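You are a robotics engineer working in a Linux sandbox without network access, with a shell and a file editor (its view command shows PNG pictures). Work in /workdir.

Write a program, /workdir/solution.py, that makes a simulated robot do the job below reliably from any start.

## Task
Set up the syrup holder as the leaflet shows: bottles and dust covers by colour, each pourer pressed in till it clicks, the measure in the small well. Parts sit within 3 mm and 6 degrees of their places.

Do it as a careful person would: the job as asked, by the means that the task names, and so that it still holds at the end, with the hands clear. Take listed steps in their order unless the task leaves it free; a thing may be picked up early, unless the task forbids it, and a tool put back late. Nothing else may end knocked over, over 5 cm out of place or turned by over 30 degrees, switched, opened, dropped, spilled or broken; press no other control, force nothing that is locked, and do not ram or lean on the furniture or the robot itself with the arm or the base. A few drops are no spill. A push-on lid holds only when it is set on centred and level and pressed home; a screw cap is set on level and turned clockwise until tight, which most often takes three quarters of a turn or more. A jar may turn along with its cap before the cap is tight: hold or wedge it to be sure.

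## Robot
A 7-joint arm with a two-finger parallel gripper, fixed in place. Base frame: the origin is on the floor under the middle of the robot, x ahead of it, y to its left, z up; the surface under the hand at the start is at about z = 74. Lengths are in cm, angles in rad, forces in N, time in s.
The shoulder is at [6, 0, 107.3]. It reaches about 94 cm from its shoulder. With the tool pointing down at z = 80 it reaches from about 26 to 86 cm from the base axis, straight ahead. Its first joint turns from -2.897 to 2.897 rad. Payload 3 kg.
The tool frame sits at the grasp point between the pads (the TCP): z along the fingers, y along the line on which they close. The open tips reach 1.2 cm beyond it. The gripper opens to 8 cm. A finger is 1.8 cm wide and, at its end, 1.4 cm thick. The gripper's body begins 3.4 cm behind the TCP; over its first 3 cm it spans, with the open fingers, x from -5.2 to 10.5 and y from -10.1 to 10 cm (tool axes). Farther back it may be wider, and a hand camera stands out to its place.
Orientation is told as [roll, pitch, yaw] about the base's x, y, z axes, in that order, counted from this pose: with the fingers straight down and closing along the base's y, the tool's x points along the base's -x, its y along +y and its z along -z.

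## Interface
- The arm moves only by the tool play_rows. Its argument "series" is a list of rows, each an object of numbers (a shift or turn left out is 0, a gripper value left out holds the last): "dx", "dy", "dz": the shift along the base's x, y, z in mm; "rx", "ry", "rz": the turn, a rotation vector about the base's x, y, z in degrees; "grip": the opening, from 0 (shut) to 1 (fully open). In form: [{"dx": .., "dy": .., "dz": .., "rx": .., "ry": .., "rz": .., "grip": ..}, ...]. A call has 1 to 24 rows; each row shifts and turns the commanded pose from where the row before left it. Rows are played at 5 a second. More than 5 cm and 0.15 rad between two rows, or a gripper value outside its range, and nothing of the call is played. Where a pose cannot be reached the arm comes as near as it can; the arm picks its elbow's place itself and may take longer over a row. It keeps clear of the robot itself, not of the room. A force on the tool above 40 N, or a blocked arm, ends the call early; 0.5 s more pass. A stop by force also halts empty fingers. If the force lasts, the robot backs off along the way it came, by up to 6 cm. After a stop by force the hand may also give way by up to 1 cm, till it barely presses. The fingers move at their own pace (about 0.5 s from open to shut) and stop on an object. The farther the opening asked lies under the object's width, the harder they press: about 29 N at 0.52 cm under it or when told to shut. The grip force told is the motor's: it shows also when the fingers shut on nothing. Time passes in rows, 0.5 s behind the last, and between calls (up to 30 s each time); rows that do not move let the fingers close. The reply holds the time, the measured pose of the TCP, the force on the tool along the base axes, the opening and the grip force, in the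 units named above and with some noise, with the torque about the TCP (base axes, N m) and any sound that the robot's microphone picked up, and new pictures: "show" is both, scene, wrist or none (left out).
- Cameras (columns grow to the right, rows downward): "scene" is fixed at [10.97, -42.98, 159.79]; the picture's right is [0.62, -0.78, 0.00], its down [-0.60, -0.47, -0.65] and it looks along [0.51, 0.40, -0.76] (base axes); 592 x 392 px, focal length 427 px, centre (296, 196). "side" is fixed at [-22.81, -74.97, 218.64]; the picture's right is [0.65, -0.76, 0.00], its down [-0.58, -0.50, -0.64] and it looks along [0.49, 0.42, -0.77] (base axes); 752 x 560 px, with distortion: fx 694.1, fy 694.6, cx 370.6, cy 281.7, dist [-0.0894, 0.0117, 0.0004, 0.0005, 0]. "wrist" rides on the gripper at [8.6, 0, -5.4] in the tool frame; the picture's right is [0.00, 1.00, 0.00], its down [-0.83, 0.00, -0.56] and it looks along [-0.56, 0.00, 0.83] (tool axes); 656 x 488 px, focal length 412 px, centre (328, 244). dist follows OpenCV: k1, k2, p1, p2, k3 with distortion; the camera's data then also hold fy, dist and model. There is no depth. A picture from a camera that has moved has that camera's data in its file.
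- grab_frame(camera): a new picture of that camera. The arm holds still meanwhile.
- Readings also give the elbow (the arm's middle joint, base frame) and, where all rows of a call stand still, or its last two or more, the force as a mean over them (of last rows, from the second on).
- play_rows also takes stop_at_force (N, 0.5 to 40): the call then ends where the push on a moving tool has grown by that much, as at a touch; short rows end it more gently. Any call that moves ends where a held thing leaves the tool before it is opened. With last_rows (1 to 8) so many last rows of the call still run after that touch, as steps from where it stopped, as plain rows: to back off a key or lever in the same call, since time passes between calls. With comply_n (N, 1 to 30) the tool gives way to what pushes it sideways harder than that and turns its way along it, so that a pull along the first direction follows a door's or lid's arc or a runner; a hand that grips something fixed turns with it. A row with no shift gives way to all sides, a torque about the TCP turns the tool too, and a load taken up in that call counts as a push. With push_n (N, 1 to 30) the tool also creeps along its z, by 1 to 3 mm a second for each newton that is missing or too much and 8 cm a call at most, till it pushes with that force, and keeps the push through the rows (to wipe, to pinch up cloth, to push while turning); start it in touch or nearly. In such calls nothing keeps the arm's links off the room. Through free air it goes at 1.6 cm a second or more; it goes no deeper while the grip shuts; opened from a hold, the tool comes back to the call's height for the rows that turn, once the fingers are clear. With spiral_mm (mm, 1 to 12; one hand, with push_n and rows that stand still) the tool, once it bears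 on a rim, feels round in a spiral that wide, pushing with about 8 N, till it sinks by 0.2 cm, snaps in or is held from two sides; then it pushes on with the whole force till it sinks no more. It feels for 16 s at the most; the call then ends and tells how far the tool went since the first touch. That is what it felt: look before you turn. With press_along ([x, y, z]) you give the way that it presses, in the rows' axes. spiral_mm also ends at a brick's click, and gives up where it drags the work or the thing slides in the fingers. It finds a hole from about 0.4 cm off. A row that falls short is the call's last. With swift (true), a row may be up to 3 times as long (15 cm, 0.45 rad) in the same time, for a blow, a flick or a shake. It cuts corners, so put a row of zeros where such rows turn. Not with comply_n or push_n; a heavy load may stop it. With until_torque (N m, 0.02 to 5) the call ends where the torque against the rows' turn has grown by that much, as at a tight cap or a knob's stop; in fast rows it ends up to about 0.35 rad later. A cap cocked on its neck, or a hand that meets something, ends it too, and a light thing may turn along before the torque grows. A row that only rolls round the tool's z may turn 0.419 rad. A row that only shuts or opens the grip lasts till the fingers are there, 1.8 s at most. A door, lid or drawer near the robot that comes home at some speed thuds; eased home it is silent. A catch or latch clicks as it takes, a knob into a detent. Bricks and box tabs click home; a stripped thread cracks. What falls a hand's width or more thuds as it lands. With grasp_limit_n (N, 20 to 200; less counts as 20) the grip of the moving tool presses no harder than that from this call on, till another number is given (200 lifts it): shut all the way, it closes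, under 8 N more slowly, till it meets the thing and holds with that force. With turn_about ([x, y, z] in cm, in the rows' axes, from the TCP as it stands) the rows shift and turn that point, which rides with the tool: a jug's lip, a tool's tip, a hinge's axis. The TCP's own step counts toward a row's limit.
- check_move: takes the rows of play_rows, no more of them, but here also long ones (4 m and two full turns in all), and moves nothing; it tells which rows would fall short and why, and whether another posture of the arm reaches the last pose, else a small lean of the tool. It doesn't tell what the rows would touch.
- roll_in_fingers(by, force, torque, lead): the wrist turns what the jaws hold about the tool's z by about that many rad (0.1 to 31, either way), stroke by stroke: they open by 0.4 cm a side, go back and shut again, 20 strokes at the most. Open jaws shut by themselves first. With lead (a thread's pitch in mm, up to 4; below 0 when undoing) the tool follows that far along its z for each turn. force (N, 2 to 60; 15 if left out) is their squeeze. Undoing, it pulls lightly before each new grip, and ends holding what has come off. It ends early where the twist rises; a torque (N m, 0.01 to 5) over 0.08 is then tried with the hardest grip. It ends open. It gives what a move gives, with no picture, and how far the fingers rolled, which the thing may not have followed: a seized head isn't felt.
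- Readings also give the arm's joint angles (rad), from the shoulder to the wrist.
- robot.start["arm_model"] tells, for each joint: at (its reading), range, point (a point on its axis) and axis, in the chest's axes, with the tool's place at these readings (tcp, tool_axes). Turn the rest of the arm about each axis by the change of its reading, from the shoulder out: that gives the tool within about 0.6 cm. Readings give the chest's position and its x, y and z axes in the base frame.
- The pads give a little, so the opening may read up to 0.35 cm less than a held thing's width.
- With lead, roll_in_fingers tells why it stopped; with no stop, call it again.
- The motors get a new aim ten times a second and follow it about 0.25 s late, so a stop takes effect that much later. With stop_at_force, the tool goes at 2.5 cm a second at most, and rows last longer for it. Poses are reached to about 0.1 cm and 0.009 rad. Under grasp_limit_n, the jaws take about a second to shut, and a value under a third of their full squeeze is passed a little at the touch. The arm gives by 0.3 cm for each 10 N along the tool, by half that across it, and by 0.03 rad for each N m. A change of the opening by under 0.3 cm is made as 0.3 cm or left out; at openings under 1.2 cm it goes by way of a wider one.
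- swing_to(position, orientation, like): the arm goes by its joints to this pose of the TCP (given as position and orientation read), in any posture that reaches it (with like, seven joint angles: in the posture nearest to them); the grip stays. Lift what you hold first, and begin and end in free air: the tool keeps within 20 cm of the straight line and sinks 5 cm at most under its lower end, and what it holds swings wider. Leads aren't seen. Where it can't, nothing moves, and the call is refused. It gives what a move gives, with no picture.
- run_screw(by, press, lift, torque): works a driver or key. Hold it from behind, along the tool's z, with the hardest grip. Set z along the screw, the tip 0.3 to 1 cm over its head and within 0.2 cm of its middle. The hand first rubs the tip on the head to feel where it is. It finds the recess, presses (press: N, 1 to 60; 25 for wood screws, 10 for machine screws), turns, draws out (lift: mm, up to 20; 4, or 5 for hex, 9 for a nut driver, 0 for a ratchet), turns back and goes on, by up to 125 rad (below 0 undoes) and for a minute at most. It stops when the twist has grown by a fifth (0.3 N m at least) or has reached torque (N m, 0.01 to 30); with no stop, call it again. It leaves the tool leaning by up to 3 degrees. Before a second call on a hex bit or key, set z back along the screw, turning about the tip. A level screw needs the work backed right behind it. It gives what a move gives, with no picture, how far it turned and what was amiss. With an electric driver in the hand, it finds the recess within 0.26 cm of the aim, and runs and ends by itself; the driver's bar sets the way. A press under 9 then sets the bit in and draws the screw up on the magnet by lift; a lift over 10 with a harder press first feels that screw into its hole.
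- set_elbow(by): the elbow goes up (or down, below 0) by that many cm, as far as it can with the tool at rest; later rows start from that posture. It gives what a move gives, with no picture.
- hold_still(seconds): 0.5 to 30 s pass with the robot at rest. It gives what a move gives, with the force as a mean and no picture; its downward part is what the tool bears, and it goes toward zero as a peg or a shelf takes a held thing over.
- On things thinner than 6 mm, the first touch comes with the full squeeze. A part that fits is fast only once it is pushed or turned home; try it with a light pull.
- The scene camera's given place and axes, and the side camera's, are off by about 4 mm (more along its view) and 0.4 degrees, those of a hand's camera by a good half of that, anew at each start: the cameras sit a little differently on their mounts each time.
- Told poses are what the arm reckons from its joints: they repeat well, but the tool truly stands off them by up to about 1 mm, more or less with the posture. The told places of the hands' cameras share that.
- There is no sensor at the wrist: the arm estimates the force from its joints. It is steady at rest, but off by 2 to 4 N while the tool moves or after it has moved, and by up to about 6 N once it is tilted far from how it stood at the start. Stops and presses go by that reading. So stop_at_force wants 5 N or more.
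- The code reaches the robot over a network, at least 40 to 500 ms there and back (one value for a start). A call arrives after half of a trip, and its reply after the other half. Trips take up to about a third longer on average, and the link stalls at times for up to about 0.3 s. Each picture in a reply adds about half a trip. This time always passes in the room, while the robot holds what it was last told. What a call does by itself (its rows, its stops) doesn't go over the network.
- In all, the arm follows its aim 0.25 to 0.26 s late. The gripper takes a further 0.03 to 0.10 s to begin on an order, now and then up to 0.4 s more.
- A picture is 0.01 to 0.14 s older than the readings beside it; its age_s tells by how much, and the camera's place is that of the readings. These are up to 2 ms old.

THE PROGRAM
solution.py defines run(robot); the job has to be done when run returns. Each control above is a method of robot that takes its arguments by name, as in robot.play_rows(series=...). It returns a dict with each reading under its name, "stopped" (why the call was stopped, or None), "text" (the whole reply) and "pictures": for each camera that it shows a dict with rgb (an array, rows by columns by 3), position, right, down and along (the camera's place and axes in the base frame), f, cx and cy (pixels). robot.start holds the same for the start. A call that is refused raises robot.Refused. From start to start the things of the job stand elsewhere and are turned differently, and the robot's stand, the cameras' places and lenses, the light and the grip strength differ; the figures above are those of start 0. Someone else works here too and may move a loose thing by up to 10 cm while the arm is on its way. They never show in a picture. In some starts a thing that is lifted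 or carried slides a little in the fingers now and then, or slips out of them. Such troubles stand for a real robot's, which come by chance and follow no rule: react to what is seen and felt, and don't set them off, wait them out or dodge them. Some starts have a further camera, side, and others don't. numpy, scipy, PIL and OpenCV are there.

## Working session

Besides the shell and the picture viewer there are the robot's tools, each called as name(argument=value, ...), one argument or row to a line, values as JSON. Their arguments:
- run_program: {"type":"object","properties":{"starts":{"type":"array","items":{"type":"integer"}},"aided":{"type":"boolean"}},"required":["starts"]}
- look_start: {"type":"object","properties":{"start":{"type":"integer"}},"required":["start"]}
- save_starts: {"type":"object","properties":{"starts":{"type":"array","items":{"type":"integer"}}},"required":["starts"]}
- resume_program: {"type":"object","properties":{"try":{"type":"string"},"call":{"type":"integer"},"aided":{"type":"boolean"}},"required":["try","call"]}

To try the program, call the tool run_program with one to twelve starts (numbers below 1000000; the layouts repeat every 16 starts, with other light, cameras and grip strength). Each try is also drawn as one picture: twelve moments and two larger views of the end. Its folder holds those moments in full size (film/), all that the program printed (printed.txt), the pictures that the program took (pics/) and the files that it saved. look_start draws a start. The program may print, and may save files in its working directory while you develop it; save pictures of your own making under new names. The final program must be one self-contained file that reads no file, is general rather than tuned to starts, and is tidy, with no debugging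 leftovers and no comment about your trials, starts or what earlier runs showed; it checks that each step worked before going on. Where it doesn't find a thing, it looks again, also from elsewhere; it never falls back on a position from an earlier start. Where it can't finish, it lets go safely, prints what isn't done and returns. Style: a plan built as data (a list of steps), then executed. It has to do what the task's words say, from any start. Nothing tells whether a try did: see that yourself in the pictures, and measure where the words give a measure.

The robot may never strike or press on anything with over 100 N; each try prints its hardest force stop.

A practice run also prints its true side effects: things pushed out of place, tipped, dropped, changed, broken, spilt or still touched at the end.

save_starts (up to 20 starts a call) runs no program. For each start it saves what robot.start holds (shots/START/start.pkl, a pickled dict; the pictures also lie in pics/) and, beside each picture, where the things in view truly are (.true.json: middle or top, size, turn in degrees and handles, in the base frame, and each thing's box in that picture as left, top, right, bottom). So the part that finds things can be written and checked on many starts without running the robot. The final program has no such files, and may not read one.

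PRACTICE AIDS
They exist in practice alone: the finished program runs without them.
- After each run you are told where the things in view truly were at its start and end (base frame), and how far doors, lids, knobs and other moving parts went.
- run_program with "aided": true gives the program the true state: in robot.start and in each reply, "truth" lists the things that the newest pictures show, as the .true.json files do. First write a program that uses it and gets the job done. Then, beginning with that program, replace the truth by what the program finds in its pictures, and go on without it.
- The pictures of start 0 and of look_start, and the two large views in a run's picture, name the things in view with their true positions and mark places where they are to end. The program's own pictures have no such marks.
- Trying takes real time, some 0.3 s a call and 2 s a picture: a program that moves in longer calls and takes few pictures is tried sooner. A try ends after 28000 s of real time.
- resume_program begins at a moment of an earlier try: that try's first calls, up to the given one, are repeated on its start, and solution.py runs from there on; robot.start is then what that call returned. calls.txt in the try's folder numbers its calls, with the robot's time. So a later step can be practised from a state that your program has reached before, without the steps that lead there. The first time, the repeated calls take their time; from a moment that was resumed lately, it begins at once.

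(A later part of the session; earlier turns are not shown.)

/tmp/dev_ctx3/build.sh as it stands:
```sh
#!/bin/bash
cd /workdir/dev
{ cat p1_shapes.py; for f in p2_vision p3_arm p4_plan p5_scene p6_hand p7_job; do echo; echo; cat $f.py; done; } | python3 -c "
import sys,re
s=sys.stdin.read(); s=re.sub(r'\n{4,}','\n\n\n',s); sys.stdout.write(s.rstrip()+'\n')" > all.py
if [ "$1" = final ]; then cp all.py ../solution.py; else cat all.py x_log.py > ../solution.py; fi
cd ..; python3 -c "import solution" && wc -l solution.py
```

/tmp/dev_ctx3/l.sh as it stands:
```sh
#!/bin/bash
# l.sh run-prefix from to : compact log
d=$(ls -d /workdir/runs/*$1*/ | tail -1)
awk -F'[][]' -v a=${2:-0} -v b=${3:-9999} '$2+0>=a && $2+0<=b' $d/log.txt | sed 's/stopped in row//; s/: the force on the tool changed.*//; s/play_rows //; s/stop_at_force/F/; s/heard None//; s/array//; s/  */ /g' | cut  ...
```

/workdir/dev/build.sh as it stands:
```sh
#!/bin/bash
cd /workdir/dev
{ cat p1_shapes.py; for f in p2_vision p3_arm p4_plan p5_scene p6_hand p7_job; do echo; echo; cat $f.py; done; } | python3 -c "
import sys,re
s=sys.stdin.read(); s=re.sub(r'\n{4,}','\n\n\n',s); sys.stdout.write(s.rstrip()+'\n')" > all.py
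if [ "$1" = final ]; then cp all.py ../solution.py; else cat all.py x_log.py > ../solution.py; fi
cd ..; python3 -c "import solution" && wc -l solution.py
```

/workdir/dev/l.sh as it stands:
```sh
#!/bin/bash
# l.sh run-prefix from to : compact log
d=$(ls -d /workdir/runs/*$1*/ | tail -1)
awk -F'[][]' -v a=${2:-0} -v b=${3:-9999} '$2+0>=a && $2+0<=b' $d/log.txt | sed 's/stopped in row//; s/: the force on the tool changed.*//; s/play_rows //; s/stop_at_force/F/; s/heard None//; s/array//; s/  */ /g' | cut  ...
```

```bash
cd /workdir/dev; cat p7_job.py x_log.py; cat w2.py
```

```text
# --------------------------------------------------------------------- job

@dataclass(frozen=True)
class Step:
    """One part to be seated; the colour is that of the well, or the measure's own."""
    shape: Round
    colour: str

    def __str__(self):
        return f"pourer in the {self.colour} bottle" if self.shape is POURER else f"{self.colour} {self.shape.name}"


# The leaflet's order; steps of one kind may come in any order among themselves.
PLAN = [*(Step(BOTTLE, colour) for colour in COLOURS),
        *(Step(POURER, colour) for colour in COLOURS),
        *(Step(COVER, colour) for colour in COLOURS),
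        Step(MEASURE, "copper")]
MOST_MOVES, MOST_SETBACKS = 70, 8


class Job:
    """Works through the plan, choosing each move from what the scene holds."""

    def __init__(self, robot):
        self.scene = Scene(Arm(robot))
        self.clicked = set()
        self.setbacks = dict.fromkeys(PLAN, 0)
        self.early_moves = 7

    def seat(self, step):
        """Where the step's part goes, supposing that all under it is in place."""
        scene = self.scene
        if step.shape is MEASURE:
            return scene.well(HOLDER.holes[-1][0])
        well = scene.well(scene.wells[step.colour])
        if step.shape is BOTTLE:
            return well
        bottle = self.occupant(Step(BOTTLE, step.colour)) or Thing(BOTTLE, well.pose, step.colour)
        if step.shape is POURER:
            return Seat(bottle, Pose(POURER_SEAT * UP), 2.1, clicks=True)
        pourer = self.occupant(Step(POURER, step.colour))
        return Seat(bottle, Pose(COVER_SEAT * UP), 6.5, sway=0.35 * (pourer.pose.R[:, 0] if pourer else X))

    def candidates(self, step):
        return [part for part in self.scene.parts if part.shape is step.shape and part.colour in (step.colour, "")]

    def occupant(self, step):
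        return next((part for part in self.candidates(step) if self.seat(step).takes(part, 1)), None)

    def is_done(self, step):
        return bool(self.occupant(step)) and (step.shape is not POURER or step in self.clicked)

    def free_parts(self, step):
        """The parts that could serve for the step."""
        if self.occupant(step):
            return [self.occupant(step)]
        taken = [self.occupant(other) for other in PLAN if other.shape is step.shape]
        return [part for part in self.candidates(step) if part not in taken]

    def next_steps(self):
        """The open steps of the earliest kind that can be tried."""
        steps = [step for step in PLAN if not self.is_done(step) and self.setbacks[step] < MOST_SETBACKS
                 and self.free_parts(step)
                 and all(self.is_done(under) for under in PLAN[:PLAN.index(step)] if under.colour == step.colour)]
        return [step for step in steps if step.shape is steps[0].shape]

    def once_bottles_are_in(self):
        """The things as they will stand when the pourers' turn comes."""
        return [thing.placed(self.seat(Step(BOTTLE, thing.colour)).pose) if thing.shape is BOTTLE else thing
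                for thing in self.scene.things]

    def rests(self, part):
        """Free places to set the part down, the roomy and near ones first."""
        scene, others = self.scene, self.scene.others(part)
        if part.shape is POURER and part.tilt < 10:
            holes = [hole for hole in scene.block_holes() if not any(hole.takes(p, 1) for p in scene.parts)]
            yield from ([hole] for hole in sorted(holes, key=lambda hole: -gap(hole.pose.p, part.middle)))
            return
        spots, front = scene.bare, scene.holder.pose.at((0, -18, 0))
        score = np.min([np.minimum(other.distance(spots + UP), 12) for other in others], 0)
        score -= 0.1 * np.linalg.norm(spots - part.middle, axis=1) + 0.1 * np.linalg.norm(spots - front, axis=1)
        score -= 0.5 * np.maximum(42 - np.linalg.norm(spots[:, :2], axis=1), 0)
        for _ in range(8):
            spot = spots[score.argmax()]
            score[np.linalg.norm(spots - spot, axis=1) < 8] = -np.inf
            poses = [Pose(spot)] * (part.shape is not POURER)
            if part.tilt > 25:
                moved = part.pose.shifted((spot - part.middle) * (1, 1, 0))
                poses += [moved.turned(turn(UP, degrees), spot) for degrees in range(0, 360, 45)]
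            yield [scene.rest(pose) for pose in poses]

    def set_aside(self, part, seat=None, later=()):
        """A transfer to a free place; with a seat, to one from where that is easy among the later things."""
        planner, others = self.scene.planner, self.scene.others(part)
        later = [thing for thing in later if thing is not part]
        best = Transfer(part, None, None, -AMPLE)
        for rests in self.rests(part):
            if seat:
                merits = [planner.transfer(part.placed(rest.pose), [seat], later).merit for rest in rests]
                rests = [rests[i] for i in np.argsort(merits)[::-1] if merits[i] > max(GOOD, max(merits) - 0.2)]
            option = planner.transfer(part, rests, others)
            best = max(best, option, key=lambda transfer: transfer.merit)
            if best.merit > 0.8:
                break
        return best

    def unblock(self, part):
        """A transfer that takes away a part which keeps the fingers from this one."""
        scene, planner = self.scene, self.scene.planner
        near = sorted((other for other in scene.parts if other is not part and not scene.is_seated(other)),
                      key=lambda other: gap(other.middle, part.middle))
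        wanted = max(planner.ease(part, scene.things), 0) + 0.2
        for count in range(1, min(len(near), 6) + 1):
            if planner.ease(part, scene.others(*near[:count])) > wanted:
                return self.set_aside(near[count - 1])
        return Transfer(part, None, None, -AMPLE)

    def make_ready(self, part, seat, later):
        """A transfer that makes the part easier to take to the seat: of itself, or of what is in its way."""
        ease = self.scene.planner.ease(part, self.scene.things)
        option = self.set_aside(part, seat, later) if ease > 0 else Transfer(part, None, None, -AMPLE)
        return option if option.merit > 0.8 else max(option, self.unblock(part), key=lambda t: t.merit)

    def early_move(self):
        """A transfer that frees a pourer which the seated bottles would wall in, if there is one."""
        scene, later = self.scene, self.once_bottles_are_in()
        fixed = [thing for thing in later if thing not in scene.parts]
        for part in scene.parts:
            if part.shape is POURER and part.tilt > 25 and gap(part.middle, scene.holder.middle) < 30:
                ease = scene.planner.ease(part, [*fixed, part])
                if ease < GOOD and ease < scene.planner.ease(part, [*scene.others(*scene.parts), part]) - 0.1:
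                    option = self.make_ready(part, self.seat(Step(POURER, COLOURS[1])), later)
                    if option.merit > 0:
                        return option
        return None

    def choose(self, steps):
        """The next transfer, and the step that it serves."""
        scene, options = self.scene, []
        if steps[0].shape is BOTTLE and self.early_moves:
            option = self.early_move()
            self.early_moves = self.early_moves - 1 if option else 0
            if option:
                return option, steps[0]
        steps = sorted(steps, key=self.setbacks.get)
        for step in steps[:1] if steps[0].shape is POURER else steps:
            for part in self.free_parts(step):
                options.append((scene.planner.transfer(part, [self.seat(step)], scene.others(part)), step))
                if options[-1][0].merit > GOOD:
                    return options[-1]
        for option, step in sorted(options, key=lambda pair: -scene.planner.ease(pair[0].part, scene.things)):
            if not self.occupant(step):
                options.append((self.make_ready(option.part, self.seat(step), scene.things), step))
                if options[-1][0].merit > max(option.merit, 0.8):
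                    return options[-1]
        return max(options, key=lambda pair: pair[0].merit)

    def advance(self, steps):
        """Makes one move, unless a look beforehand shows that something has been moved."""
        scene = self.scene
        transfer, step = self.choose(steps)
        part, planned, seat = transfer.part, transfer.part.pose, transfer.seat
        try:
            if transfer.merit <= 0:
                raise Setback(f"the {part.name} can't be reached")
            views = scene.look_round(part.middle)
            if gone := scene.confirm(dict.fromkeys([part, *scene.loose()]), views):
                return scene.search([thing.middle for thing in gone])
            seen = scene.verdict(part, views)
            if seen and seen.match > SURE:
                part.pose = seen.pose
            if seat.pose.axis[2] < 0.9:
                seat = scene.rest(seat.pose @ planned.inverse() @ part.pose)
            fresh = scene.planner.transfer(part, [seat], scene.others(part))
            if fresh.merit < 0.7 * transfer.merit:
                fresh, step = self.choose(steps)
            if fresh.part is not part or fresh.merit <= 0:
                return
            if not Hand(scene, fresh).carry_out():
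                self.setbacks[step] += 1
            elif fresh.seat.clicks:
                self.clicked.add(step)
        except Setback as setback:
            print(f"{step}: {setback}; looking again")
            self.setbacks[step] += 1
            scene.forget(part)
            scene.search([part.middle])

    def holds_good(self):
        """Looks at the holder once more; returns whether all is as thought."""
        scene = self.scene
        views = scene.look_round(scene.holder.pose.at(12 * UP), (-40, 0, 40), 45)
        missing = len(scene.missing())
        gone = scene.confirm([part for part in scene.parts if part.shape is not POURER], views)
        scene.search([part.middle for part in gone])
        return not gone and len(scene.missing()) == missing

    def work(self):
        self.scene.explore()
        for _ in range(MOST_MOVES):
            if steps := self.next_steps():
                self.advance(steps)
            elif self.holds_good():
                return


def run(robot):
    job = Job(robot)
    try:
        job.work()
    except Setback as setback:
        print(f"Stopped: {setback}")
    undone = [str(step) for step in PLAN if not job.scene.wells or not job.is_done(step)]
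    print("Not done: " + ", ".join(undone) if undone else "The syrup holder is set up.")


# ======== development logging
import pickle, time, traceback
np.set_printoptions(precision=2,suppress=True,linewidth=200)
_S={'n':0,'truth':[],'robot':None,'t0':time.time(),'views':[]}
def LOG(*a):
    with open('log.txt','a') as f: print(f"[{_S['n']}]",*a,file=f)
class _Spy:
    def __init__(s,r): s._r=r; s.start=r.start; s.Refused=r.Refused
    def __getattr__(s,k):
        f=getattr(s._r,k)
        def g(**kw):
            r=f(**kw); _S['n']+=1
            if 'truth' in r and k=='grab_frame': _S['truth']=r['truth']
            if k=='set_elbow': LOG('elbow',kw,np.array(r['joint angles']))
            if r.get('stopped') or r.get('heard'): LOG('   ~',k,{a:b for a,b in kw.items() if a!='series'},r.get('position'),r.get('wrist_force'),'w',r.get('gripper_width'),'heard',r.get('heard'),str(r.get('stopped'))[:48])
            return r
        return g
def _tr(t):
    key={'bottle':t.colour+' syrup','dust cover':t.colour+' dust','measure':'thimble','pourer':'steel pourer'}.get(t.shape.name,'?')
    c=t.pose.at(3.8*UP) if t.shape.name=='pourer' else t.middle
    L=[x for x in _S['truth'] if key in x['name']]
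    if not L: return ''
    x=min(L,key=lambda x:np.linalg.norm(np.array(x['centre'])-c))
    return f"err {c-x['centre']} tilt {x['tilt']}"+(f" yaw {x.get('yaw',x.get('turn'))}" if t.shape.name=='pourer' else '')
def _d(t): return f"{t.name} {t.pose.p} tilt {t.tilt:.1f} m {t.match:.2f} {_tr(t)}"
def _wrap(owner,name,after=None,before=None):
    f=getattr(owner,name) if not isinstance(owner,dict) else owner[name]
    def g(*a,**k):
        if before: before(*a,**k)
        r=f(*a,**k)
        if after: after(r,*a,**k)
        return r
    if isinstance(owner,dict): owner[name]=g
    else: setattr(owner,name,g)
def _pack(t): return (t.shape.name,t.colour,t.pose.p,t.pose.R)
def _view(v,sc):
    _S['views'].append(dict(n=_S['n'],tool=(v.tool.p,v.tool.R),opening=sc.arm.opening,mount=(sc.mount.p,sc.mount.R),wood=sc.wood,things=[_pack(t) for t in sc.things],truth=_S['truth'],joints=sc.arm.reading['joint angles']))
_wrap(Scene,'view',_view)
_wrap(Scene,'explore',lambda r,s:[LOG('holder',s.holder.pose.p,round(s.holder.match,2),s.mount.p,np.degrees(rotvec(s.mount.R)),'missing',s.missing() and [(a.name,b) for a,b in s.missing()],'t',round(time.time()-_S['t0'])),LOG(' '.join(f'{t.name}:{t.match:.2f}' for t in s.things))])
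_wrap(Scene,'search',lambda r,s,*a,**k:LOG('searched; missing',[(a.name,b) for a,b in s.missing()],bool(s.block),[ _d(t) for t in s.parts[-1:]]))
_wrap(Scene,'confirm',lambda r,s,*a:r and LOG('GONE',[_d(t) for t in r]))
_wrap(Scene,'look_round',None,lambda s,p,sides=None,*a:sides and LOG('look_round',p,sides))
_wrap(Job,'choose',lambda r,j,st:LOG('== choose',r[1],'|',_d(r[0].part),'merit',round(r[0].merit,2),'seat',r[0].seat and (r[0].seat.pose.p,r[0].seat.depth),'t',round(time.time()-_S['t0']),'clock',j.scene.arm.reading['clock']))
_wrap(Hand,'pick',lambda r,h:LOG('picked',_d(h.part),'w',h.arm.opening,'q',np.array(h.arm.reading['joint angles'])),lambda h:LOG('grip',GRIPS[h.part.shape].index(h.grasp.grip),'merit',round(h.grasp.merit,2),'open',h.grasp.opening))
_wrap(globals(),'fit_held',lambda r,p,v,o:LOG('  held',_d(r),'shift',v.tool.R.T@(r.pose.p-p.pose.p),'turn',round(angle(r.pose.axis,p.pose.axis),1)))
_wrap(Hand,'line_up',lambda r,h,s:LOG('  lined up; host shift',r[0].pose.p-s.pose.p,round(r[0].host.match,2)))
_wrap(Hand,'press',lambda r,h,s:LOG('  pressed',r,'off',h.part.pose.p-s.pose.p))
_wrap(Scene,'recheck',lambda r,s,t,*a:LOG('  recheck',_d(r) if r else ('NONE',t.name)))
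_wrap(Arm,'swing',lambda r,a,p:_S['n']>12 and LOG('swing',r,np.array(a.reading['joint angles'])))
_wrap(Hand,'release',lambda r,h,s,*a:h.part.shape is POURER and LOG('released',r,_d(h.part),'bend',round(bearing(h.part.pose.R[:,0]))),lambda h,s,*a:LOG('  seated off',h.part.pose.p-s.pose.p,round(h.part.tilt,1)))
_print=print
def print(*a,**k):
    if not k: LOG('PRINT',*a)
    _print(*a,**k)
_run=run
def run(robot):
    try: _run(_Spy(robot))
    except Exception: LOG(traceback.format_exc()); _print(traceback.format_exc()[-600:])
    LOG('end t',round(time.time()-_S['t0']))
    pickle.dump(_S['views'],open('views.pkl','wb'))
"""planner-only dry run: w2.py [seed] layouts"""
import sys
exec(open('/workdir/dev/all.py').read()); exec(open('/workdir/dev/viz.py').read())
class FakeRobot: start=pickle.load(open('/workdir/shots/2/start.pkl','rb'))
def world(k):
    W=pickle.load(open(f'/workdir/dev/world{k}.pkl','rb')); job=Job(FakeRobot); sc=job.scene
    T=[Thing(SH[a],Pose(p,R),c) for a,c,p,R in W['things']]
    if k==1 and not any(t.name=='green bottle' for t in T): T.append(Thing(BOTTLE,Pose(np.array([59.4,-21.6,74])),'green'))
    H=sc.holder=T[0]; sc.table=H.pose.p[2]; sc.block=[t for t in T if t.shape is BLOCK][0]
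    sc.fixtures=T[:2]+[Thing(bar,H.pose@Pose(np.array(at,float))) for bar,at in BOUNDS]
    sc.parts=[t for t in T if isinstance(t.shape,Round)]; sc.bare,sc.wells=W['bare'],W['wells']
    return job
def scatter(sc,part,rng,lying,centre,spread):
    for _ in range(500):
        p=np.r_[centre[:2]+rng.uniform(0,spread)*heading(rng.uniform(0,360))[:2],sc.table]
        if lying:
            foot,slope=part.shape.rests[rng.integers(len(part.shape.rests))]; ax=np.cos(np.radians(slope))*heading(rng.uniform(0,360))+np.sin(np.radians(slope))*UP
            pose=rolled(Pose(p+foot*UP-ax*(1,1,0)*part.shape.height/2,align(UP,ax)),0)
            pose=rolled(pose,bearing(pose.R.T@-UP)+rng.choice([-50,50]))
        else: pose=Pose(p)
        g=part.placed(pose); sk=pose.at(part.shape.skin()); L=sc.holder.pose.local(p)
        if min(o.distance(sk).min() for o in sc.others(part))>0.1 and min(g.distance(o.middle) for o in sc.others(part))>0.5 and -30<L[1]<30: part.pose=pose; return
def dry(k,seed):
    job=world(k); sc=job.scene; rng=np.random.default_rng(seed*100+k); out=[]; t0=time.time(); pose=sc.lookout(50,bearing(sc.holder.middle))
    drops=set(rng.choice(15,2,replace=False)) if seed else set()
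    for i in range(45):
        steps=job.next_steps()
        if not steps: break
        tr,step=job.choose(steps); p=tr.part; tag=(p.colour[:1] if p.shape is not MEASURE else '')+p.shape.name[0].upper()
        if tr.merit<=0: out.append(f'{tag}:NO'); job.setbacks[step]+=4; continue
        O=sc.others(p); hold=p.pose.inverse()@tr.grasp.tool; pl=sc.planner
        deg,m=pl.placing(hold,tr.grasp.grip.width,tr.seat,O,tr.grasp.tool); goal=rolled(tr.seat.pose,deg); note=''
        try: pl.route(Pose(np.r_[p.middle[:2],sc.table+36],tool_axes(bearing(p.middle)+35,-10)),backed(tr.grasp.tool,STAND_OFF),tr.grasp.opening,sc.things,4)
        except Setback: note+='!approach'
        try: pl.route(tr.grasp.tool.shifted(1.5*UP),goal.shifted((tr.seat.depth+HOVER)*UP)@hold,tr.grasp.grip.width,O,2.5,p.placed(hold.inverse()))
        except Setback: note+='!carry'
        out.append(f"{tag}{'' if tr.seat.depth>2.1 or tr.seat.clicks else '>'}{GRIPS[p.shape].index(tr.grasp.grip) or ''}"+(f'({tr.merit:.1f})' if tr.merit<1.15 else '')+note)
        if i in drops:
            scatter(sc,p,rng,p.shape is POURER or rng.random()<0.75,p.middle+rng.uniform(0,0.7)*(tr.seat.pose.p-p.middle),7); out[-1]+='*drop'; continue
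        p.pose=goal
        if tr.seat.clicks: job.clicked.add(step)
    undone=[str(s) for s in PLAN if not job.is_done(s)]
    print(k,seed,' '.join(out),'UNDONE' if undone else '',undone or '',f'{time.time()-t0:.0f}s',flush=True)
if __name__=='__main__':
    for seed in map(int,sys.argv[1].split(',')):
        for k in map(int,sys.argv[2:]): dry(k,seed)
```

View /workdir/start0/pics/000_scene.png

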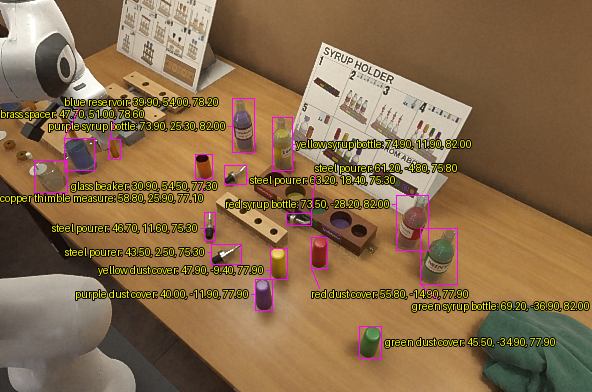

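```bash
cd /workdir; ls runs | tail -20; ls v | head -50; ls runs/016_start258*/ | head; du -sh runs; df -h /workdir | tail -1
```

```text
013_start240
013_start243
014_start243
015_start1
015_start258
015_start259
015_start261
015_start264
015_start271
016_start256
016_start258
016_start260
016_start262
016_start263
016_start265
016_start266
016_start267
016_start268
016_start269
016_start270
a.png
b.png
o0.txt
o1.txt
sc0.png
sc1.png
sc2.png
sc3.png
top.txt
calls.txt
film
film.png
log.txt
pics
printed.txt
solution.py
views.pkl
1.4G	runs
/dev/vda        252G  2.9G   79G   4% /
```

```bash
cd /workdir/dev; ./build.sh; nohup python3 w2.py 1,2 0 1 2 3 4 5 6 7 8 9 10 11 12 13 14 15 > /tmp/w2_12.txt 2>&1 &
```

```text
1815 solution.py
```

run_program(
  starts=[272,276,278,279,282,284],
  aided=true,
)

```text
start 272: the program ran to its end; ended at 889 s after 407 calls; force stops 0; side effects: none; picture: runs/017_start272/film.png
truly, at the start (base frame, cm): red syrup bottle middle [73.5, -28.3, 82.0], turned -125.0 degrees; red dust cover middle [55.8, -14.9, 77.9], turned -116.0 degrees; yellow syrup bottle middle [74.9, 11.9, 82.0], turned -172.0 degrees; yellow dust cover middle [47.9, -9.4, 77.9], turned -145.0 degrees; green syrup bottle middle [69.2, -36.9, 82.0], turned -69.0 degrees; green dust cover middle [45.5, -34.9, 77.9], turned 88.0 degrees; purple syrup bottle middle [73.9, 25.2, 82.0], turned 143.0 degrees; purple dust cover middle [40.0, -11.9, 77.9], turned -113.0 degrees; copper thimble measure middle [58.8, 25.9, 77.1], turned 94.0 degrees; steel pourer middle [63.2, 18.4, 75.3], turned -3.0 degrees; steel pourer middle [46.7, 11.6, 75.3], turned 44.0 degrees; steel pourer middle [43.5, 2.5, 75.3], turned -93.0 degrees;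 steel pourer middle [61.2, -4.8, 75.8], turned 33.0 degrees; pourer block middle [54.4, 5.0, 75.3], turned -90.0 degrees
truly, at the end (base frame, cm): red syrup bottle middle [66.5, 7.4, 82.8], turned -126.0 degrees; red dust cover middle [66.5, 7.3, 93.8], turned -117.0 degrees; yellow syrup bottle middle [66.4, 0.4, 82.8], turned -165.0 degrees; yellow dust cover middle [66.3, 0.4, 93.8], turned -126.0 degrees; green syrup bottle middle [66.3, -6.5, 82.8], turned -68.0 degrees; green dust cover middle [66.3, -6.6, 93.8], turned 68.0 degrees; purple syrup bottle middle [66.5, -13.6, 82.8], turned 144.0 degrees; purple dust cover middle [66.4, -13.5, 93.8], turned -153.0 degrees; copper thimble measure middle [66.4, -18.8, 77.9], turned -6.0 degrees; steel pourer middle [66.5, -13.6, 92.5], turned -64.0 degrees; steel pourer middle [66.5, 7.4, 92.5], turned -52.0 degrees; steel pourer middle [66.4, 0.4, 92.5], turned -55.0 degrees; steel pourer middle [66.3, -6.5, 92.5], turned -82.0 degrees
The syrup holder is set up.

start 276: the program ran to its end; ended at 988 s after 438 calls; force stops 0; side effects: none; picture: runs/017_start276/film.png
truly, at the start (base frame, cm): red syrup bottle middle [71.8, -35.0, 82.0], turned -110.0 degrees; red dust cover middle [39.9, -26.8, 77.9], turned -13.0 degrees; yellow syrup bottle middle [67.2, 13.2, 82.0], turned -104.0 degrees; yellow dust cover middle [49.1, -18.3, 77.9], turned -54.0 degrees; green syrup bottle middle [60.8, -39.0, 82.0], turned 45.0 degrees; green dust cover middle [53.0, -40.8, 77.9], turned -26.0 degrees; purple syrup bottle middle [71.1, 22.1, 82.0], turned 153.0 degrees; purple dust cover middle [57.3, -27.6, 77.9], turned 11.0 degrees; copper thimble measure middle [44.5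, 8.3, 77.1], turned -99.0 degrees; steel pourer middle [57.9, 15.2, 75.3], turned -1.0 degrees; steel pourer middle [42.8, -6.7, 75.3], turned 88.0 degrees; steel pourer middle [39.7, 0.2, 75.3], turned -115.0 degrees; steel pourer middle [51.3, -12.1, 75.3], turned -96.0 degrees
truly, at the end (base frame, cm): red syrup bottle middle [66.3, 2.4, 82.8], turned -110.0 degrees; red dust cover middle [66.2, 2.4, 93.8], turned -12.0 degrees; yellow syrup bottle middle [66.4, -4.5, 82.8], turned -143.0 degrees; yellow dust cover middle [66.2, -4.5, 93.8], turned -23.0 degrees; green syrup bottle middle [66.4, -11.6, 82.8], turned 44.0 degrees; green dust cover middle [66.3, -11.6, 93.8], turned -46.0 degrees; purple syrup bottle middle [66.5, -18.6, 82.8], turned 152.0 degrees; purple dust cover middle [66.4, -18.5, 93.8], turned -9.0 degrees; copper thimble measure middle [66.4, -23.6, 77.9], turned 151.0 degrees; steel pourer middle [66.3, 2.4, 92.5], turned -59.0 degrees; steel pourer middle [66.4, -4.5, 92.5], turned -165.0 degrees; steel pourer middle [66.5, -18.6, 92.5], turned -86.0 degrees; steel pourer middle [66.4, -11.6, 92.5], turned -60.0 degrees
The syrup holder is set up.

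start 278: the program ran to its end; ended at 1033 s after 472 calls; force stops 0; side effects: none; picture: runs/017_start278/film.png
truly, at the start (base frame, cm): red syrup bottle middle [81.1, 40.7, 82.0], turned 42.0 degrees; red dust cover middle [40.0, 25.6, 77.9], turned -70.0 degrees; yellow syrup bottle middle [32.9, 65.2, 82.0], turned 72.0 degrees; yellow dust cover middle [47.4, 39.4, 77.9], turned 118.0 degrees; green syrup bottle middle [75.0, 32.2, 82.0], turned -149.0 degrees; green dust cover middle [66.2, 23.2, 77.9], turned 47.0 degrees; purple syrup bottle middle [42.7, 80.2, 82.0], turned -144.0 degrees; purple dust cover middle [52.9, 35.9, 77.9], turned 165.0 degrees; copper thimble measure middle [26.2, 76.9, 77.1], turned 48.0 degrees; steel pourer middle [26.6, 42.4, 75.3], turned -50.0 degrees; steel pourer middle [36.1, 55.5, 75.3], turned -57.0 degrees; steel pourer middle [32.5, 44.8, 75.3], turned -164.0 degrees; steel pourer middle [37.8, 35.2, 75.3], turned 4.0 degrees; pourer block middle [34.9, 49.1, 75.3], turned -45.0 degrees; brass spacer middle [-2.3, 76.9, 78.6], turned -45.0 degrees; blue reservoir middle [-10.0, 73.5, 78.2], turned -45.0 degrees
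truly, at the end (base frame, cm): red syrup bottle middle [41.7, 59.3, 82.8], turned 47.0 degrees; red dust cover middle [41.7, 59.3, 93.8], turned -65.0 degrees; yellow syrup bottle middle [46.6, 54.3, 82.8], turned 68.0 degrees; yellow dust cover middle [46.6, 54.4, 93.8], turned 114.0 degrees; green syrup bottle middle [51.6, 49.4, 82.8], turned -145.0 degrees; green dust cover middle [51.6, 49.5, 93.8], turned 92.0 degrees; purple syrup bottle middle [56.6, 44.4, 82.8], turned -159.0 degrees; purple dust cover middle [56.6, 44.4, 93.8], turned 179.0 degrees; copper thimble measure middle [60.2, 40.8, 77.9], turned 120.0 degrees; steel pourer middle [41.7, 59.3, 92.5], turned -16.0 degrees; steel pourer middle [46.6, 54.3, 92.5], turned -153.0 degrees; steel pourer middle [56.6, 44.4, 92.5], turned -41.0 degrees; steel pourer middle [51.6, 49.4, 92.5], turned -15.0 degrees
red bottle: the pourer did not stay as it was put; looking again
purple dust cover: the purple dust cover slipped out; looking again
The syrup holder is set up.

start 279: the program ran to its end; ended at 901 s after 417 calls; force stops 0; side effects: none; picture: runs/017_start279/film.png
truly, at the start (base frame, cm): red syrup bottle middle [86.6, 22.3, 82.0], turned 96.0 degrees; red dust cover middle [63.2, 17.6, 77.9], turned -55.0 degrees; yellow syrup bottle middle [35.8, 58.0, 82.0], turned 46.0 degrees; yellow dust cover middle [53.3, 19.7, 77.9], turned 85.0 degrees; green syrup bottle middle [77.6, 18.4, 82.0], turned 135.0 degrees; green dust cover middle [58.2, 10.5, 77.9], turned -152.0 degrees; purple syrup bottle middle [55.3, 58.4, 82.0], turned 13.0 degrees; purple dust cover middle [67.9, 22.1, 77.9], turned 141.0 degrees; copper thimble measure middle [29.0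, 61.4, 77.1], turned 6.0 degrees; steel pourer middle [34.1, 36.2, 75.3], turned 61.0 degrees; steel pourer middle [44.5, 45.0, 75.3], turned 146.0 degrees; steel pourer middle [41.4, 28.7, 75.3], turned -169.0 degrees; steel pourer middle [56.8, 33.1, 75.3], turned -21.0 degrees
truly, at the end (base frame, cm): red syrup bottle middle [52.3, 48.6, 82.8], turned 121.0 degrees; red dust cover middle [52.3, 48.6, 93.8], turned -51.0 degrees; yellow syrup bottle middle [57.2, 43.6, 82.8], turned 41.0 degrees; yellow dust cover middle [57.2, 43.7, 93.8], turned 111.0 degrees; green syrup bottle middle [62.2, 38.7, 82.8], turned 140.0 degrees; green dust cover middle [62.2, 38.8, 93.8], turned -177.0 degrees; purple syrup bottle middle [67.1, 34.0, 82.8], turned 8.0 degrees; purple dust cover middle [67.1, 34.0, 93.8], turned -174.0 degrees; copper thimble measure middle [70.8, 30.1, 77.9], turned 81.0 degrees; steel pourer middle [57.2, 43.6, 92.5], turned -73.0 degrees; steel pourer middle [67.1, 34.0, 92.5], turned -41.0 degrees; steel pourer middle [52.3, 48.6, 92.5], turned -76.0 degrees; steel pourer middle [62.2, 38.7, 92.5], turned 162.0 degrees
red bottle: the fingers did not close on the pourer; looking again
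The syrup holder is set up.

start 282: the program ran to its end; ended at 869 s after 398 calls; force stops 0; side effects: none; picture: runs/017_start282/film.png
truly, at the start (base frame, cm): red syrup bottle middle [29.1, -75.2, 82.0], turned -119.0 degrees; red dust cover middle [17.9, -61.1, 77.9], turned -32.0 degrees; yellow syrup bottle middle [64.1, -42.8, 82.0], turned -144.0 degrees; yellow dust cover middle [26.5, -34.1, 77.9], turned 115.0 degrees; green syrup bottle middle [20.6, -69.1, 82.0], turned -150.0 degrees; green dust cover middle [24.4, -57.5, 77.9], turned -32.0 degrees; purple syrup bottle middle [69.9, -23.5, 82.0], turned -171.0 degrees; purple dust cover middle [17.0, -42.1, 77.9], turned -49.0 degrees; copper thimble measure middle [56.7, -18.1, 77.1], turned 125.0 degrees; steel pourer middle [50.4, -33.6, 75.3], turned -168.0 degrees; steel pourer middle [36.1, -24.9, 75.3], turned 54.0 degrees; steel pourer middle [41.7, -44.2, 75.9], turned 8.0 degrees; steel pourer middle [36.7, -40.2, 78.3], turned -135.0 degrees; brass spacer middle [69.8, 2.3, 78.6], turned -135.0 degrees; blue reservoir middle [66.4, 10.0, 78.2], turned -135.0 degrees; glass beaker middle [60.4, 16.7, 77.3], turned -135.0 degrees
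truly, at the end (base frame, cm): red syrup bottle middle [52.1, -41.7, 82.8], turned -114.0 degrees; red dust cover middle [52.2, -41.7, 93.8], turned -27.0 degrees; yellow syrup bottle middle [47.3, -46.7, 82.8], turned -149.0 degrees; yellow dust cover middle [47.2, -46.7, 93.8], turned 141.0 degrees; green syrup bottle middle [42.3, -51.5, 82.8], turned -144.0 degrees; green dust cover middle [42.3, -51.6, 93.8], turned 13.0 degrees; purple syrup bottle middle [37.4, -56.6, 82.8], turned -176.0 degrees; purple dust cover middle [37.4, -56.6, 93.8], turned -4.0 degrees; copper thimble measure middle [33.7, -60.3, 77.9], turned 29.0 degrees; steel pourer middle [47.3, -46.7, 92.5], turned -116.0 degrees; steel pourer middle [42.3, -51.5, 92.5], turned -159.0 degrees; steel pourer middle [37.4, -56.6, 92.5], turned -134.0 degrees; steel pourer middle [52.2, -41.7, 92.5], turned -136.0 degrees
The syrup holder is set up.

start 284: the program ran to its end; ended at 1382 s after 604 calls; force stops 0; side effects: none; picture: runs/017_start284/film.png
truly, at the start (base frame, cm): red syrup bottle middle [84.1, -36.6, 82.0], turned -44.0 degrees; red dust cover middle [60.8, -26.2, 77.9], turned 0.0 degrees; yellow syrup bottle middle [71.1, 21.3, 82.0], turned 138.0 degrees; yellow dust cover middle [62.8, -17.2, 77.9], turned 60.0 degrees; green syrup bottle middle [71.6, -38.2, 82.0], turned 107.0 degrees; green dust cover middle [57.1, -39.8, 77.9], turned -120.0 degrees; purple syrup bottle middle [91.2, 19.1, 82.0], turned 179.0 degrees; purple dust cover middle [45.6, -15.9, 77.9], turned 48.0 degrees; copper thimble measure middle [53.5, 7.5, 77.1], turned -108.0 degrees; steel pourer middle [70.0, 12.6, 75.3], turned 32.0 degrees; steel pourer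 middle [65.0, 1.4, 75.3], turned -108.0 degrees; steel pourer middle [53.5, -11.9, 78.3], turned -94.0 degrees; steel pourer middle [64.4, -7.1, 75.3], turned -135.0 degrees; pourer block middle [53.7, -9.4, 75.3], turned -94.0 degrees
truly, at the end (base frame, cm): red syrup bottle middle [71.3, 2.5, 82.8], turned -23.0 degrees; red dust cover middle [71.3, 2.5, 93.8], turned 0.0 degrees; yellow syrup bottle middle [71.4, -4.5, 82.8], turned 138.0 degrees; yellow dust cover middle [71.4, -4.6, 93.8], turned 66.0 degrees; green syrup bottle middle [71.4, -11.5, 82.8], turned 108.0 degrees; green dust cover middle [71.4, -11.6, 93.8], turned -76.0 degrees; purple syrup bottle middle [71.4, -18.6, 82.8], turned -169.0 degrees; purple dust cover middle [71.4, -18.6, 93.8], turned 78.0 degrees; copper thimble measure middle [71.3, -23.8, 77.9], turned 177.0 degrees; steel pourer middle [71.4, -11.5, 92.5], turned -124.0 degrees; steel pourer middle [71.4, -4.5, 92.5], turned -59.0 degrees; steel pourer middle [71.3, 2.5, 92.5], turned -91.0 degrees; steel pourer middle [71.4, -18.6, 92.5], turned -76.0 degrees
red bottle: the pourer can't be set in as it is held; looking again
red bottle: the pourer can't be set in as it is held; looking again
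red bottle: the pourer can't be set in as it is held; looking again
red bottle: the pourer can't be set in as it is held; looking again
red bottle: the pourer can't be set in as it is held; looking again
red bottle: the pourer can't be set in as it is held; looking again
purple bottle: no free way was found; looking again
copper measure: the copper measure slipped out; looking again
The syrup holder is set up.
```

```bash
cd /workdir/dev; cat /tmp/w2_12.txt | cut -c1-260; ./l.sh 017_start284 0 330 190 | grep -v "recheck\|look_round" | head -90
```

```text
0 1 P>13(0.7) rB yB gB pB P1 P3 P3 P>14(0.8) P1 rD*drop rD5 yD*drop yD gD pD M   70s
1 1 yD> P>13(0.8) rB!approach yB gB*drop gB pB1!approach P P1 P3 P>14(0.9) P1 rD yD gD*drop gD pD M   168s
2 1 pD> P>13(1.0) rB!approach*drop rB!approach!carry yB!approach gB!approach pB3!approach*drop pB1!approach P1 P3 P1 P>7 P1 rD yD gD pD M   55s
3 1 rB yB1!approach gB pB!approach P*drop P P3 P>7*drop P3 P>14(0.7) P1 rD yD3 gD pD M   102s
4 1 rB!approach yB gB pB P3 P3 P>13(0.9) P1 M> P>7*drop P1 rD yD*drop gD pD yD:NO yD:NO M UNDONE ['yellow dust cover'] 86s
5 1 P>13(1.0) P>13(0.9) rB1!approach yB!approach*drop gB pB1!approach yB>9!approach yB!approach P1 P*drop P1 P>7 P2 P>13(0.8) P2 rD yD gD pD M   50s
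6 1 yB> P>13(0.9) rB5!approach yB gB!approach pB3!approach P1 P2*drop P3 P>15 P1 P>15(1.1) P1 rD yD*drop gD pD yD:NO yD:NO M!approach UNDONE ['yellow dust cover'] 89s
7 1 P>19 rB1!approach*drop yB gB!approach pB!approach rB:NO rB:NO P1 P1 P2*drop P>8 P1 yD gD pD M UNDONE ['red bottle', 'pourer in the red bottle', 'red dust cover'] 47s
8 1 rB*drop yB gB pB!approach rB>6 rB P P2 P>8 P1 P>14(0.9) P1 rD*drop yD gD1 pD rD>5 rD M   45s
9 1 rB1!approach yB gB pB!approach P P3 P1 yD>*drop P>22(1.1)*drop yD> P3 rD yD gD pD M   172s
10 1 P>18(1.1) P>13(0.9) rB!approach yB gB pB P P1 P1*drop P3 P>15(1.0) P1 rD yD*drop yD gD pD M   62s
11 1 rB1!approach yB1!approach gB!approach*drop pB3!approach gB>8(0.8) gB3 P3*drop P>7 P4 P>14(0.9) P4 P>13(0.7) P4 P>14(0.6) P4 rD yD gD pD M!approach   321s
12 1 P>13(0.9) P>15*drop rB3!approach*drop yB gB!approach pB3!approach rB:NO rB:NO P P1 P3 yD gD pD M UNDONE ['red bottle', 'pourer in the red bottle', 'red dust cover'] 57s
13 1 P>13(0.9) rB!approach*drop yB gB pB*drop pB rB:NO rB:NO P1 P1 P>14(0.9) P1 yD gD pD M UNDONE ['red bottle', 'pourer in the red bottle', 'red dust cover'] 61s
14 1 P>14(0.9) rB!approach yB*drop gB pB yB:NO yB:NO P1 P1 P>8 P1*drop P1 rD gD pD M UNDONE ['yellow bottle', 'pourer in the yellow bottle', 'yellow dust cover'] 45s
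15 1 P> P>13(0.8) rB1!approach yB gB pB1!approach P P1 P1*drop P>13(1.0) P1*drop P>19 P1 P>13(0.9) P1 rD yD gD pD M   65s
0 2 P>13(0.7)*drop P>10 rB yB gB pB P1 P3 P3 P>14(0.8)*drop P>20(1.1) P1 rD yD gD pD M   79s
1 2 yD> P>13(0.8) rB!approach yB gB*drop pB1!approach gB>6(0.9) gB P P1 P3 P>14(0.9) P1 rD yD*drop yD gD pD M   74s
2 2 pD> P>13(1.0) rB!approach*drop rB!approach yB!approach gB!approach*drop gB1!approach pB3!approach P1 P3 P1 P>7 P1 rD yD gD pD M   37s
3 2 rB yB1!approach gB pB!approach P*drop P1 P P3 P>7 P1 rD yD3*drop gD pD yD:NO yD:NO M UNDONE ['yellow dust cover'] 60s
4 2 rB!approach yB gB pB P3 P3 P>13(0.9) P1 M>*drop P>7 P1*drop yD> P1 rD yD gD pD M3   98s
5 2 P>13(1.0) P>13(0.9) rB1!approach yB!approach gB pB1!approach P1 P*drop P1 P>7 P2 P>14(0.6) P2 rD*drop yD gD pD rD:NO rD:NO M UNDONE ['red dust cover'] 78s
[30] searched; missing [] True ['pourer [62.4 -3.85 75.44] tilt 90.1 m 0.60 err [0.06 0.06 0.13] tilt 92 yaw -135.0']
[30] holder [71.44 -9.94 74.03] 0.86 [0.11 0.28 0.38] [-0.12 -0.17 -0.25] missing [] t 141
[30] holder:0.86 leaflet:0.69 neighbour:0.00 neighbour:0.00 wall:0.00 pourer block:0.79 red bottle:0.62 yellow bottle:0.63 green bottle:0.59 purple bottle:0.63 red dust cover:0.77 yellow dus
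[30] == choose red bottle | pourer [66.21 5.13 75.5 ] tilt 90.8 m 0.67 err [0.03 0.12 0.14] tilt 92 yaw -108.0 merit 0.93 seat (([41.65, 0.61, 75.5 ]), 0.0) t 159 clock 53.0
[34] grip 13 merit 1.23 open 3.0
[41] picked pourer [66.22 5.1 75.46] tilt 90.0 m 0.67 err [0.08 0.08 0.16] tilt 92 yaw -108.0 w 0.9 q [-0.28 0.66 0.31 2.01 -0.38 0.53 -2.55]
[43] held pourer [66.21 5.19 77.13] tilt 90.5 m 0.40 err [-0.01 0.05 0.3 ] tilt 93 yaw -105.0 shift [-0.14 -0.05 -0.15] turn 0.5
[46] held pourer [41.42 0.57 77.36] tilt 91.3 m 0.83 err [0. 0.06 0.07] tilt 92 yaw 89.0 shift [0.11 0. 0.14] turn 1.5
[47] lined up; host shift [0. 0. 0.] 0.86
[49] ~ {'F': 7} [40.43, 2.87, 77.69] [-1.0, 0.0, -0.2] w 0.89 10
[49] pressed True off [-0.03 -0.03 -0.01]
[49] seated off [-0.03 -0.03 -0.01] 89.5
[57] released True pourer [41.78 0.72 75.42] tilt 90.2 m 0.67 err [-0.03 0.01 0.11] tilt 92 yaw 37.0 bend 27
[57] == choose red bottle | pourer [62.4 -3.85 75.44] tilt 90.1 m 0.60 err [0.06 0.06 0.13] tilt 92 yaw -135.0 merit 1.42 seat (([ 42. , -27.71, 75.44]), 0.0) t 253 clock 139.5
[61] grip 15 merit 1.69 open 3.6399999999999997
[67] picked pourer [62.44 -3.92 75.38] tilt 89.4 m 0.60 err [ 0.11 -0.01 0.12] tilt 92 yaw -135.0 w 1.66 q [-0.31 0.65 0.21 2.09 -0.33 0.44 1.15]
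[69] held pourer [62.12 -3.43 77.38] tilt 85.5 m 0.56 err [-0.22 0.49 0.78] tilt 92 yaw -135.0 shift [ 0.51 0. -0.53] turn 3.8
[71] held pourer [62.15 -3.44 78.34] tilt 85.0 m 0.59 err [-0.2 0.48 0.87] tilt 92 yaw -135.0 shift [-0.01 0.01 0.01] turn 0.6
[72] ~ {'F': 7} [62.91, -4.59, 75.45] [0.4, -0.1, 0.1] w 1.66 9
[74] PRINT red bottle: the pourer can't be set in as it is held; looking again
[83] searched; missing [] True ['pourer [62.45 -3.83 75.33] tilt 88.5 m 0.63 err [0.09 0.07 0.13] tilt 92 yaw -136.0']
[83] == choose red bottle | pourer [62.45 -3.83 75.33] tilt 88.5 m 0.63 err [0.09 0.07 0.13] tilt 92 yaw -136.0 merit 1.33 seat (([ 40.83, -29.39, 75.33]), 0.0) t 331 clock 194.7
[87] grip 15 merit 1.67 open 3.6399999999999997
[93] picked pourer [62.47 -3.87 75.4 ] tilt 90.0 m 0.63 err [0.11 0.02 0.1 ] tilt 92 yaw -136.0 w 1.66 q [-0.24 0.64 0.14 2.1 -0.19 0.42 1.05]
[95] held pourer [62.16 -3.38 77.36] tilt 86.0 m 0.55 err [-0.3 0.53 0.83] tilt 91 yaw -137.0 shift [ 0.52 0.02 -0.55] turn 4.1
[97] held pourer [62.13 -3.35 78.42] tilt 85.9 m 0.57 err [-0.23 0.56 0.79] tilt 91 yaw -137.0 shift [ 0.01 -0.01 0.01] turn 0.1
[98] ~ {'F': 7} [62.94, -4.58, 75.46] [-1.3, -0.2, 0.8] w 1.66 10
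[100] PRINT red bottle: the pourer can't be set in as it is held; looking again
[109] searched; missing [] True ['pourer [62.5 -3.86 75.38] tilt 89.3 m 0.66 err [-0.02 -0. 0.13] tilt 92 yaw -136.0']
[109] == choose red bottle | pourer [62.5 -3.86 75.38] tilt 89.3 m 0.66 err [-0.02 -0. 0.13] tilt 92 yaw -136.0 merit 1.36 seat (([ 40.84, -29.34, 75.38]), 0.0) t 414 clock 257.6
[113] grip 15 merit 1.65 open 2.74
[119] picked pourer [62.49 -3.92 75.38] tilt 89.7 m 0.66 err [ 0.04 -0.02 0.1 ] tilt 92 yaw -136.0 w 1.66 q [-0.14 0.63 0.06 2.1 -0.1 0.41 0.99]
[121] held pourer [62.16 -3.48 77.39] tilt 85.3 m 0.58 err [-0.19 0.53 0.8 ] tilt 91 yaw -140.0 shift [ 0.54 -0.01 -0.55] turn 4.1
[123] held pourer [62.16 -3.47 78.3 ] tilt 85.1 m 0.61 err [-0.19 0.54 0.82] tilt 91 yaw -139.0 shift [0.01 0.03 0.01] turn 0.3
[124] ~ {'F': 7} [62.95, -4.72, 75.42] [-1.6, -0.7, 1.2] w 1.66 9
[126] PRINT red bottle: the pourer can't be set in as it is held; looking again
[135] searched; missing [] True ['pourer [62.5 -3.94 75.37] tilt 88.8 m 0.64 err [0.05 0.07 0.16] tilt 92 yaw -136.0']
[135] == choose red bottle | pourer [62.5 -3.94 75.37] tilt 88.8 m 0.64 err [0.05 0.07 0.16] tilt 92 yaw -136.0 merit 1.36 seat (([ 40.83, -29.4 , 75.37]), 0.0) t 484 clock 321.7
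[139] grip 15 merit 1.66 open 2.74
[145] picked pourer [62.47 -3.93 75.44] tilt 90.2 m 0.64 err [0.02 0.07 0.12] tilt 92 yaw -136.0 w 1.66 q [-0.07 0.63 -0.01 2.09 0.03 0.42 0.89]
[147] held pourer [62.22 -3.53 77.47] tilt 85.8 m 0.56 err [-0.23 0.48 0.85] tilt 92 yaw -138.0 shift [ 0.54 -0.01 -0.58] turn 4.6
[149] held pourer [62.25 -3.54 78.41] tilt 85.0 m 0.63 err [-0.2 0.48 0.84] tilt 92 yaw -138.0 shift [-0.01 0.03 0.03] turn 0.8
[150] ~ {'F': 7} [62.94, -4.74, 75.4] [-2.6, 0.4, 1.7] w 1.66 9
[152] PRINT red bottle: the pourer can't be set in as it is held; looking again
[161] searched; missing [] True ['pourer [62.51 -3.96 75.36] tilt 88.7 m 0.64 err [0.04 0.03 0.15] tilt 92 yaw -136.0']
[161] == choose red bottle | pourer [62.51 -3.96 75.36] tilt 88.7 m 0.64 err [0.04 0.03 0.15] tilt 92 yaw -136.0 merit 1.36 seat (([ 42.02, -27.69, 75.36]), 0.0) t 564 clock 383.1
[165] grip 15 merit 1.66 open 2.74
[171] picked pourer [62.52 -4. 75.38] tilt 89.4 m 0.64 err [ 0.05 -0. 0.12] tilt 92 yaw -136.0 w 1.66 q [ 0.02 0.63 -0.09 2.1 0.12 0.41 0.84]
[173] held pourer [62.22 -3.52 77.43] tilt 86.3 m 0.56 err [-0.23 0.48 0.78] tilt 92 yaw -138.0 shift [ 0.53 0.02 -0.54] turn 3.5
[175] held pourer [62.2 -3.53 78.38] tilt 85.2 m 0.60 err [-0.26 0.48 0.9 ] tilt 92 yaw -138.0 shift [-0.02 -0.02 -0. ] turn 1.0
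[176] ~ {'F': 7} [62.94, -4.77, 75.45] [0.4, 0.4, 0.8] w 1.66 9
[178] PRINT red bottle: the pourer can't be set in as it is held; looking again
[187] searched; missing [] True ['pourer [62.54 -3.98 75.36] tilt 88.6 m 0.63 err [0.07 0.01 0.15] tilt 92 yaw -136.0']
[187] == choose red bottle | pourer [62.54 -3.98 75.36] tilt 88.6 m 0.63 err [0.07 0.01 0.15] tilt 92 yaw -136.0 merit 1.36 seat (([ 40.83, -29.38, 75.36]), 0.0) t 638 clock 444.6
[191] grip 15 merit 1.55 open 3.6399999999999997
[197] picked pourer [62.54 -4.03 75.34] tilt 88.7 m 0.63 err [ 0.08 -0.03 0.13] tilt 92 yaw -136.0 w 1.66 q [ 0.08 0.64 -0.14 2.1 0.18 0.41 0.8 ]
[199] held pourer [62.26 -3.5 77.33] tilt 86.5 m 0.56 err [-0.2 0.5 0.76] tilt 92 yaw -136.0 shift [ 0.54 0.02 -0.54] turn 2.5
[201] held pourer [62.26 -3.49 78.39] tilt 86.0 m 0.59 err [-0.19 0.52 0.76] tilt 92 yaw -136.0 shift [-0.03 0.01 -0. ] turn 0.4
[202] ~ {'F': 7} [63.04, -4.81, 75.45] [-0.7, 1.5, -0.3] w 1.66 9
[204] PRINT red bottle: the pourer can't be set in as it is held; looking again
[213] searched; missing [] True ['pourer [62.59 -4.02 75.36] tilt 88.9 m 0.65 err [0.08 0.04 0.14] tilt 92 yaw -136.0']
[213] == choose yellow bottle | yellow bottle [71.15 21.39 74.03] tilt 0.0 m 0.63 err [0.05 0.09 0.03] tilt 0 merit 1.99 seat (([71.44, -4.44, 74.83]), 3.2) t 711 clock 506.9
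[217] grip 0 merit 2.0 open 4.54
[223] picked yellow bottle [71.15 21.35 74.03] tilt 0.0 m 0.63 err [0.05 0.05 0.03] tilt 0 w 2.53 q [ 0.35 0.63 -0.04 1.65 0.04 0.86 -0.41]
[225] held yellow bottle [71.28 21.37 75.28] tilt 0.6 m 0.65 err [ 0.1 0.07 -0.12] tilt 0 shift [-0.06 -0.23 0.21] turn 0.9
[227] held yellow bottle [71.37 -4.48 80.28] tilt 0.4 m 0.69 err [ 0.02 0.09 -0.02] tilt 0 shift [ 0.05 0.23 -0.2 ] turn 0.8
[228] lined up; host shift [0. 0.01 0. ] 0.81
[230] ~ {'F': 7} [71.44, -4.3, 89.35] [-1.3, 0.5, -2.3] w 2.52 11
[230] pressed True off [-0.01 0.07 0.01]
[230] seated off [-0.01 0.07 0.01] 0.3
[233] == choose green bottle | green bottle [ 71.69 -38.15 74.03] tilt 0.0 m 0.59 err [0.09 0.05 0.03] tilt 0 merit 1.99 seat (([ 71.44, -11.44, 74.83]), 3.2) t 774 clock 557.7
[238] grip 0 merit 2.0 open 4.54
[244] picked green bottle [ 71.66 -38.12 74.03] tilt 0.0 m 0.59 err [0.06 0.08 0.03] tilt 0 w 2.55 q [-0.32 0.91 -0.31 1.2 0.28 1.07 -0.48]
[246] held green bottle [ 71.75 -38.11 75.48] tilt 0.3 m 0.69 err [ 0.13 0.07 -0.02] tilt 0 shift [0. 0. 0.06] turn 0.0
[248] held green bottle [ 71.27 -11.48 80.11] tilt 0.4 m 0.71 err [0.02 0.13 0.11] tilt 0 shift [ 0.04 -0.04 -0.15] turn 0.2
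[249] lined up; host shift [-0. -0. 0.01] 0.82
[251] ~ {'F': 7} [71.45, -11.39, 89.33] [-1.6, 0.1, -2.4] w 2.55 11
[251] pressed True off [0. 0.07 0.07]
[251] seated off [0. 0.07 0.07] 0.1
[254] == choose purple bottle | purple bottle [91.3 19.28 74.03] tilt 0.0 m 0.63 err [0.1 0.18 0.03] tilt 0 merit 1.8 seat (([ 71.45, -18.44, 74.83]), 3.2) t 835 clock 600.6
[254] grip 3 merit 1.93 open 4.54
[260] picked purple bottle [91.22 19.23 74.03] tilt 0.0 m 0.63 err [0.02 0.13 0.03] tilt 0 w 2.52 q [ 0.4 1.16 -0.29 0.91 0.04 0.62 0.48]
[262] held purple bottle [91.28 19.3 74.29] tilt 0.3 m 0.63 err [-0.05 0.06 0.09] tilt 0 shift [ 0.66 -0. 1.08] turn 0.2
[263] ~ {'F': 7} [91.32, 19.24, 90.06] [1.5, 0.5, -0.1] w 2.5 10
[263] pressed True off [-0.01 -0.01 0.06]
[263] seated off [-0.01 -0.01 0.06] 0.3
[266] PRINT purple bottle: no free way was found; looking again
[287] searched; missing [] True ['purple bottle [91.35 19.33 74.03] tilt 0.0 m 0.66 err [0.05 0.13 0.03] tilt 0']
[287] == choose purple bottle | purple bottle [91.35 19.33 74.03] tilt 0.0 m 0.66 err [0.05 0.13 0.03] tilt 0 merit 1.8 seat (([ 71.45, -18.44, 74.83]), 3.2) t 920 clock 669.0
[287] grip 3 merit 1.93 open 4.54
```

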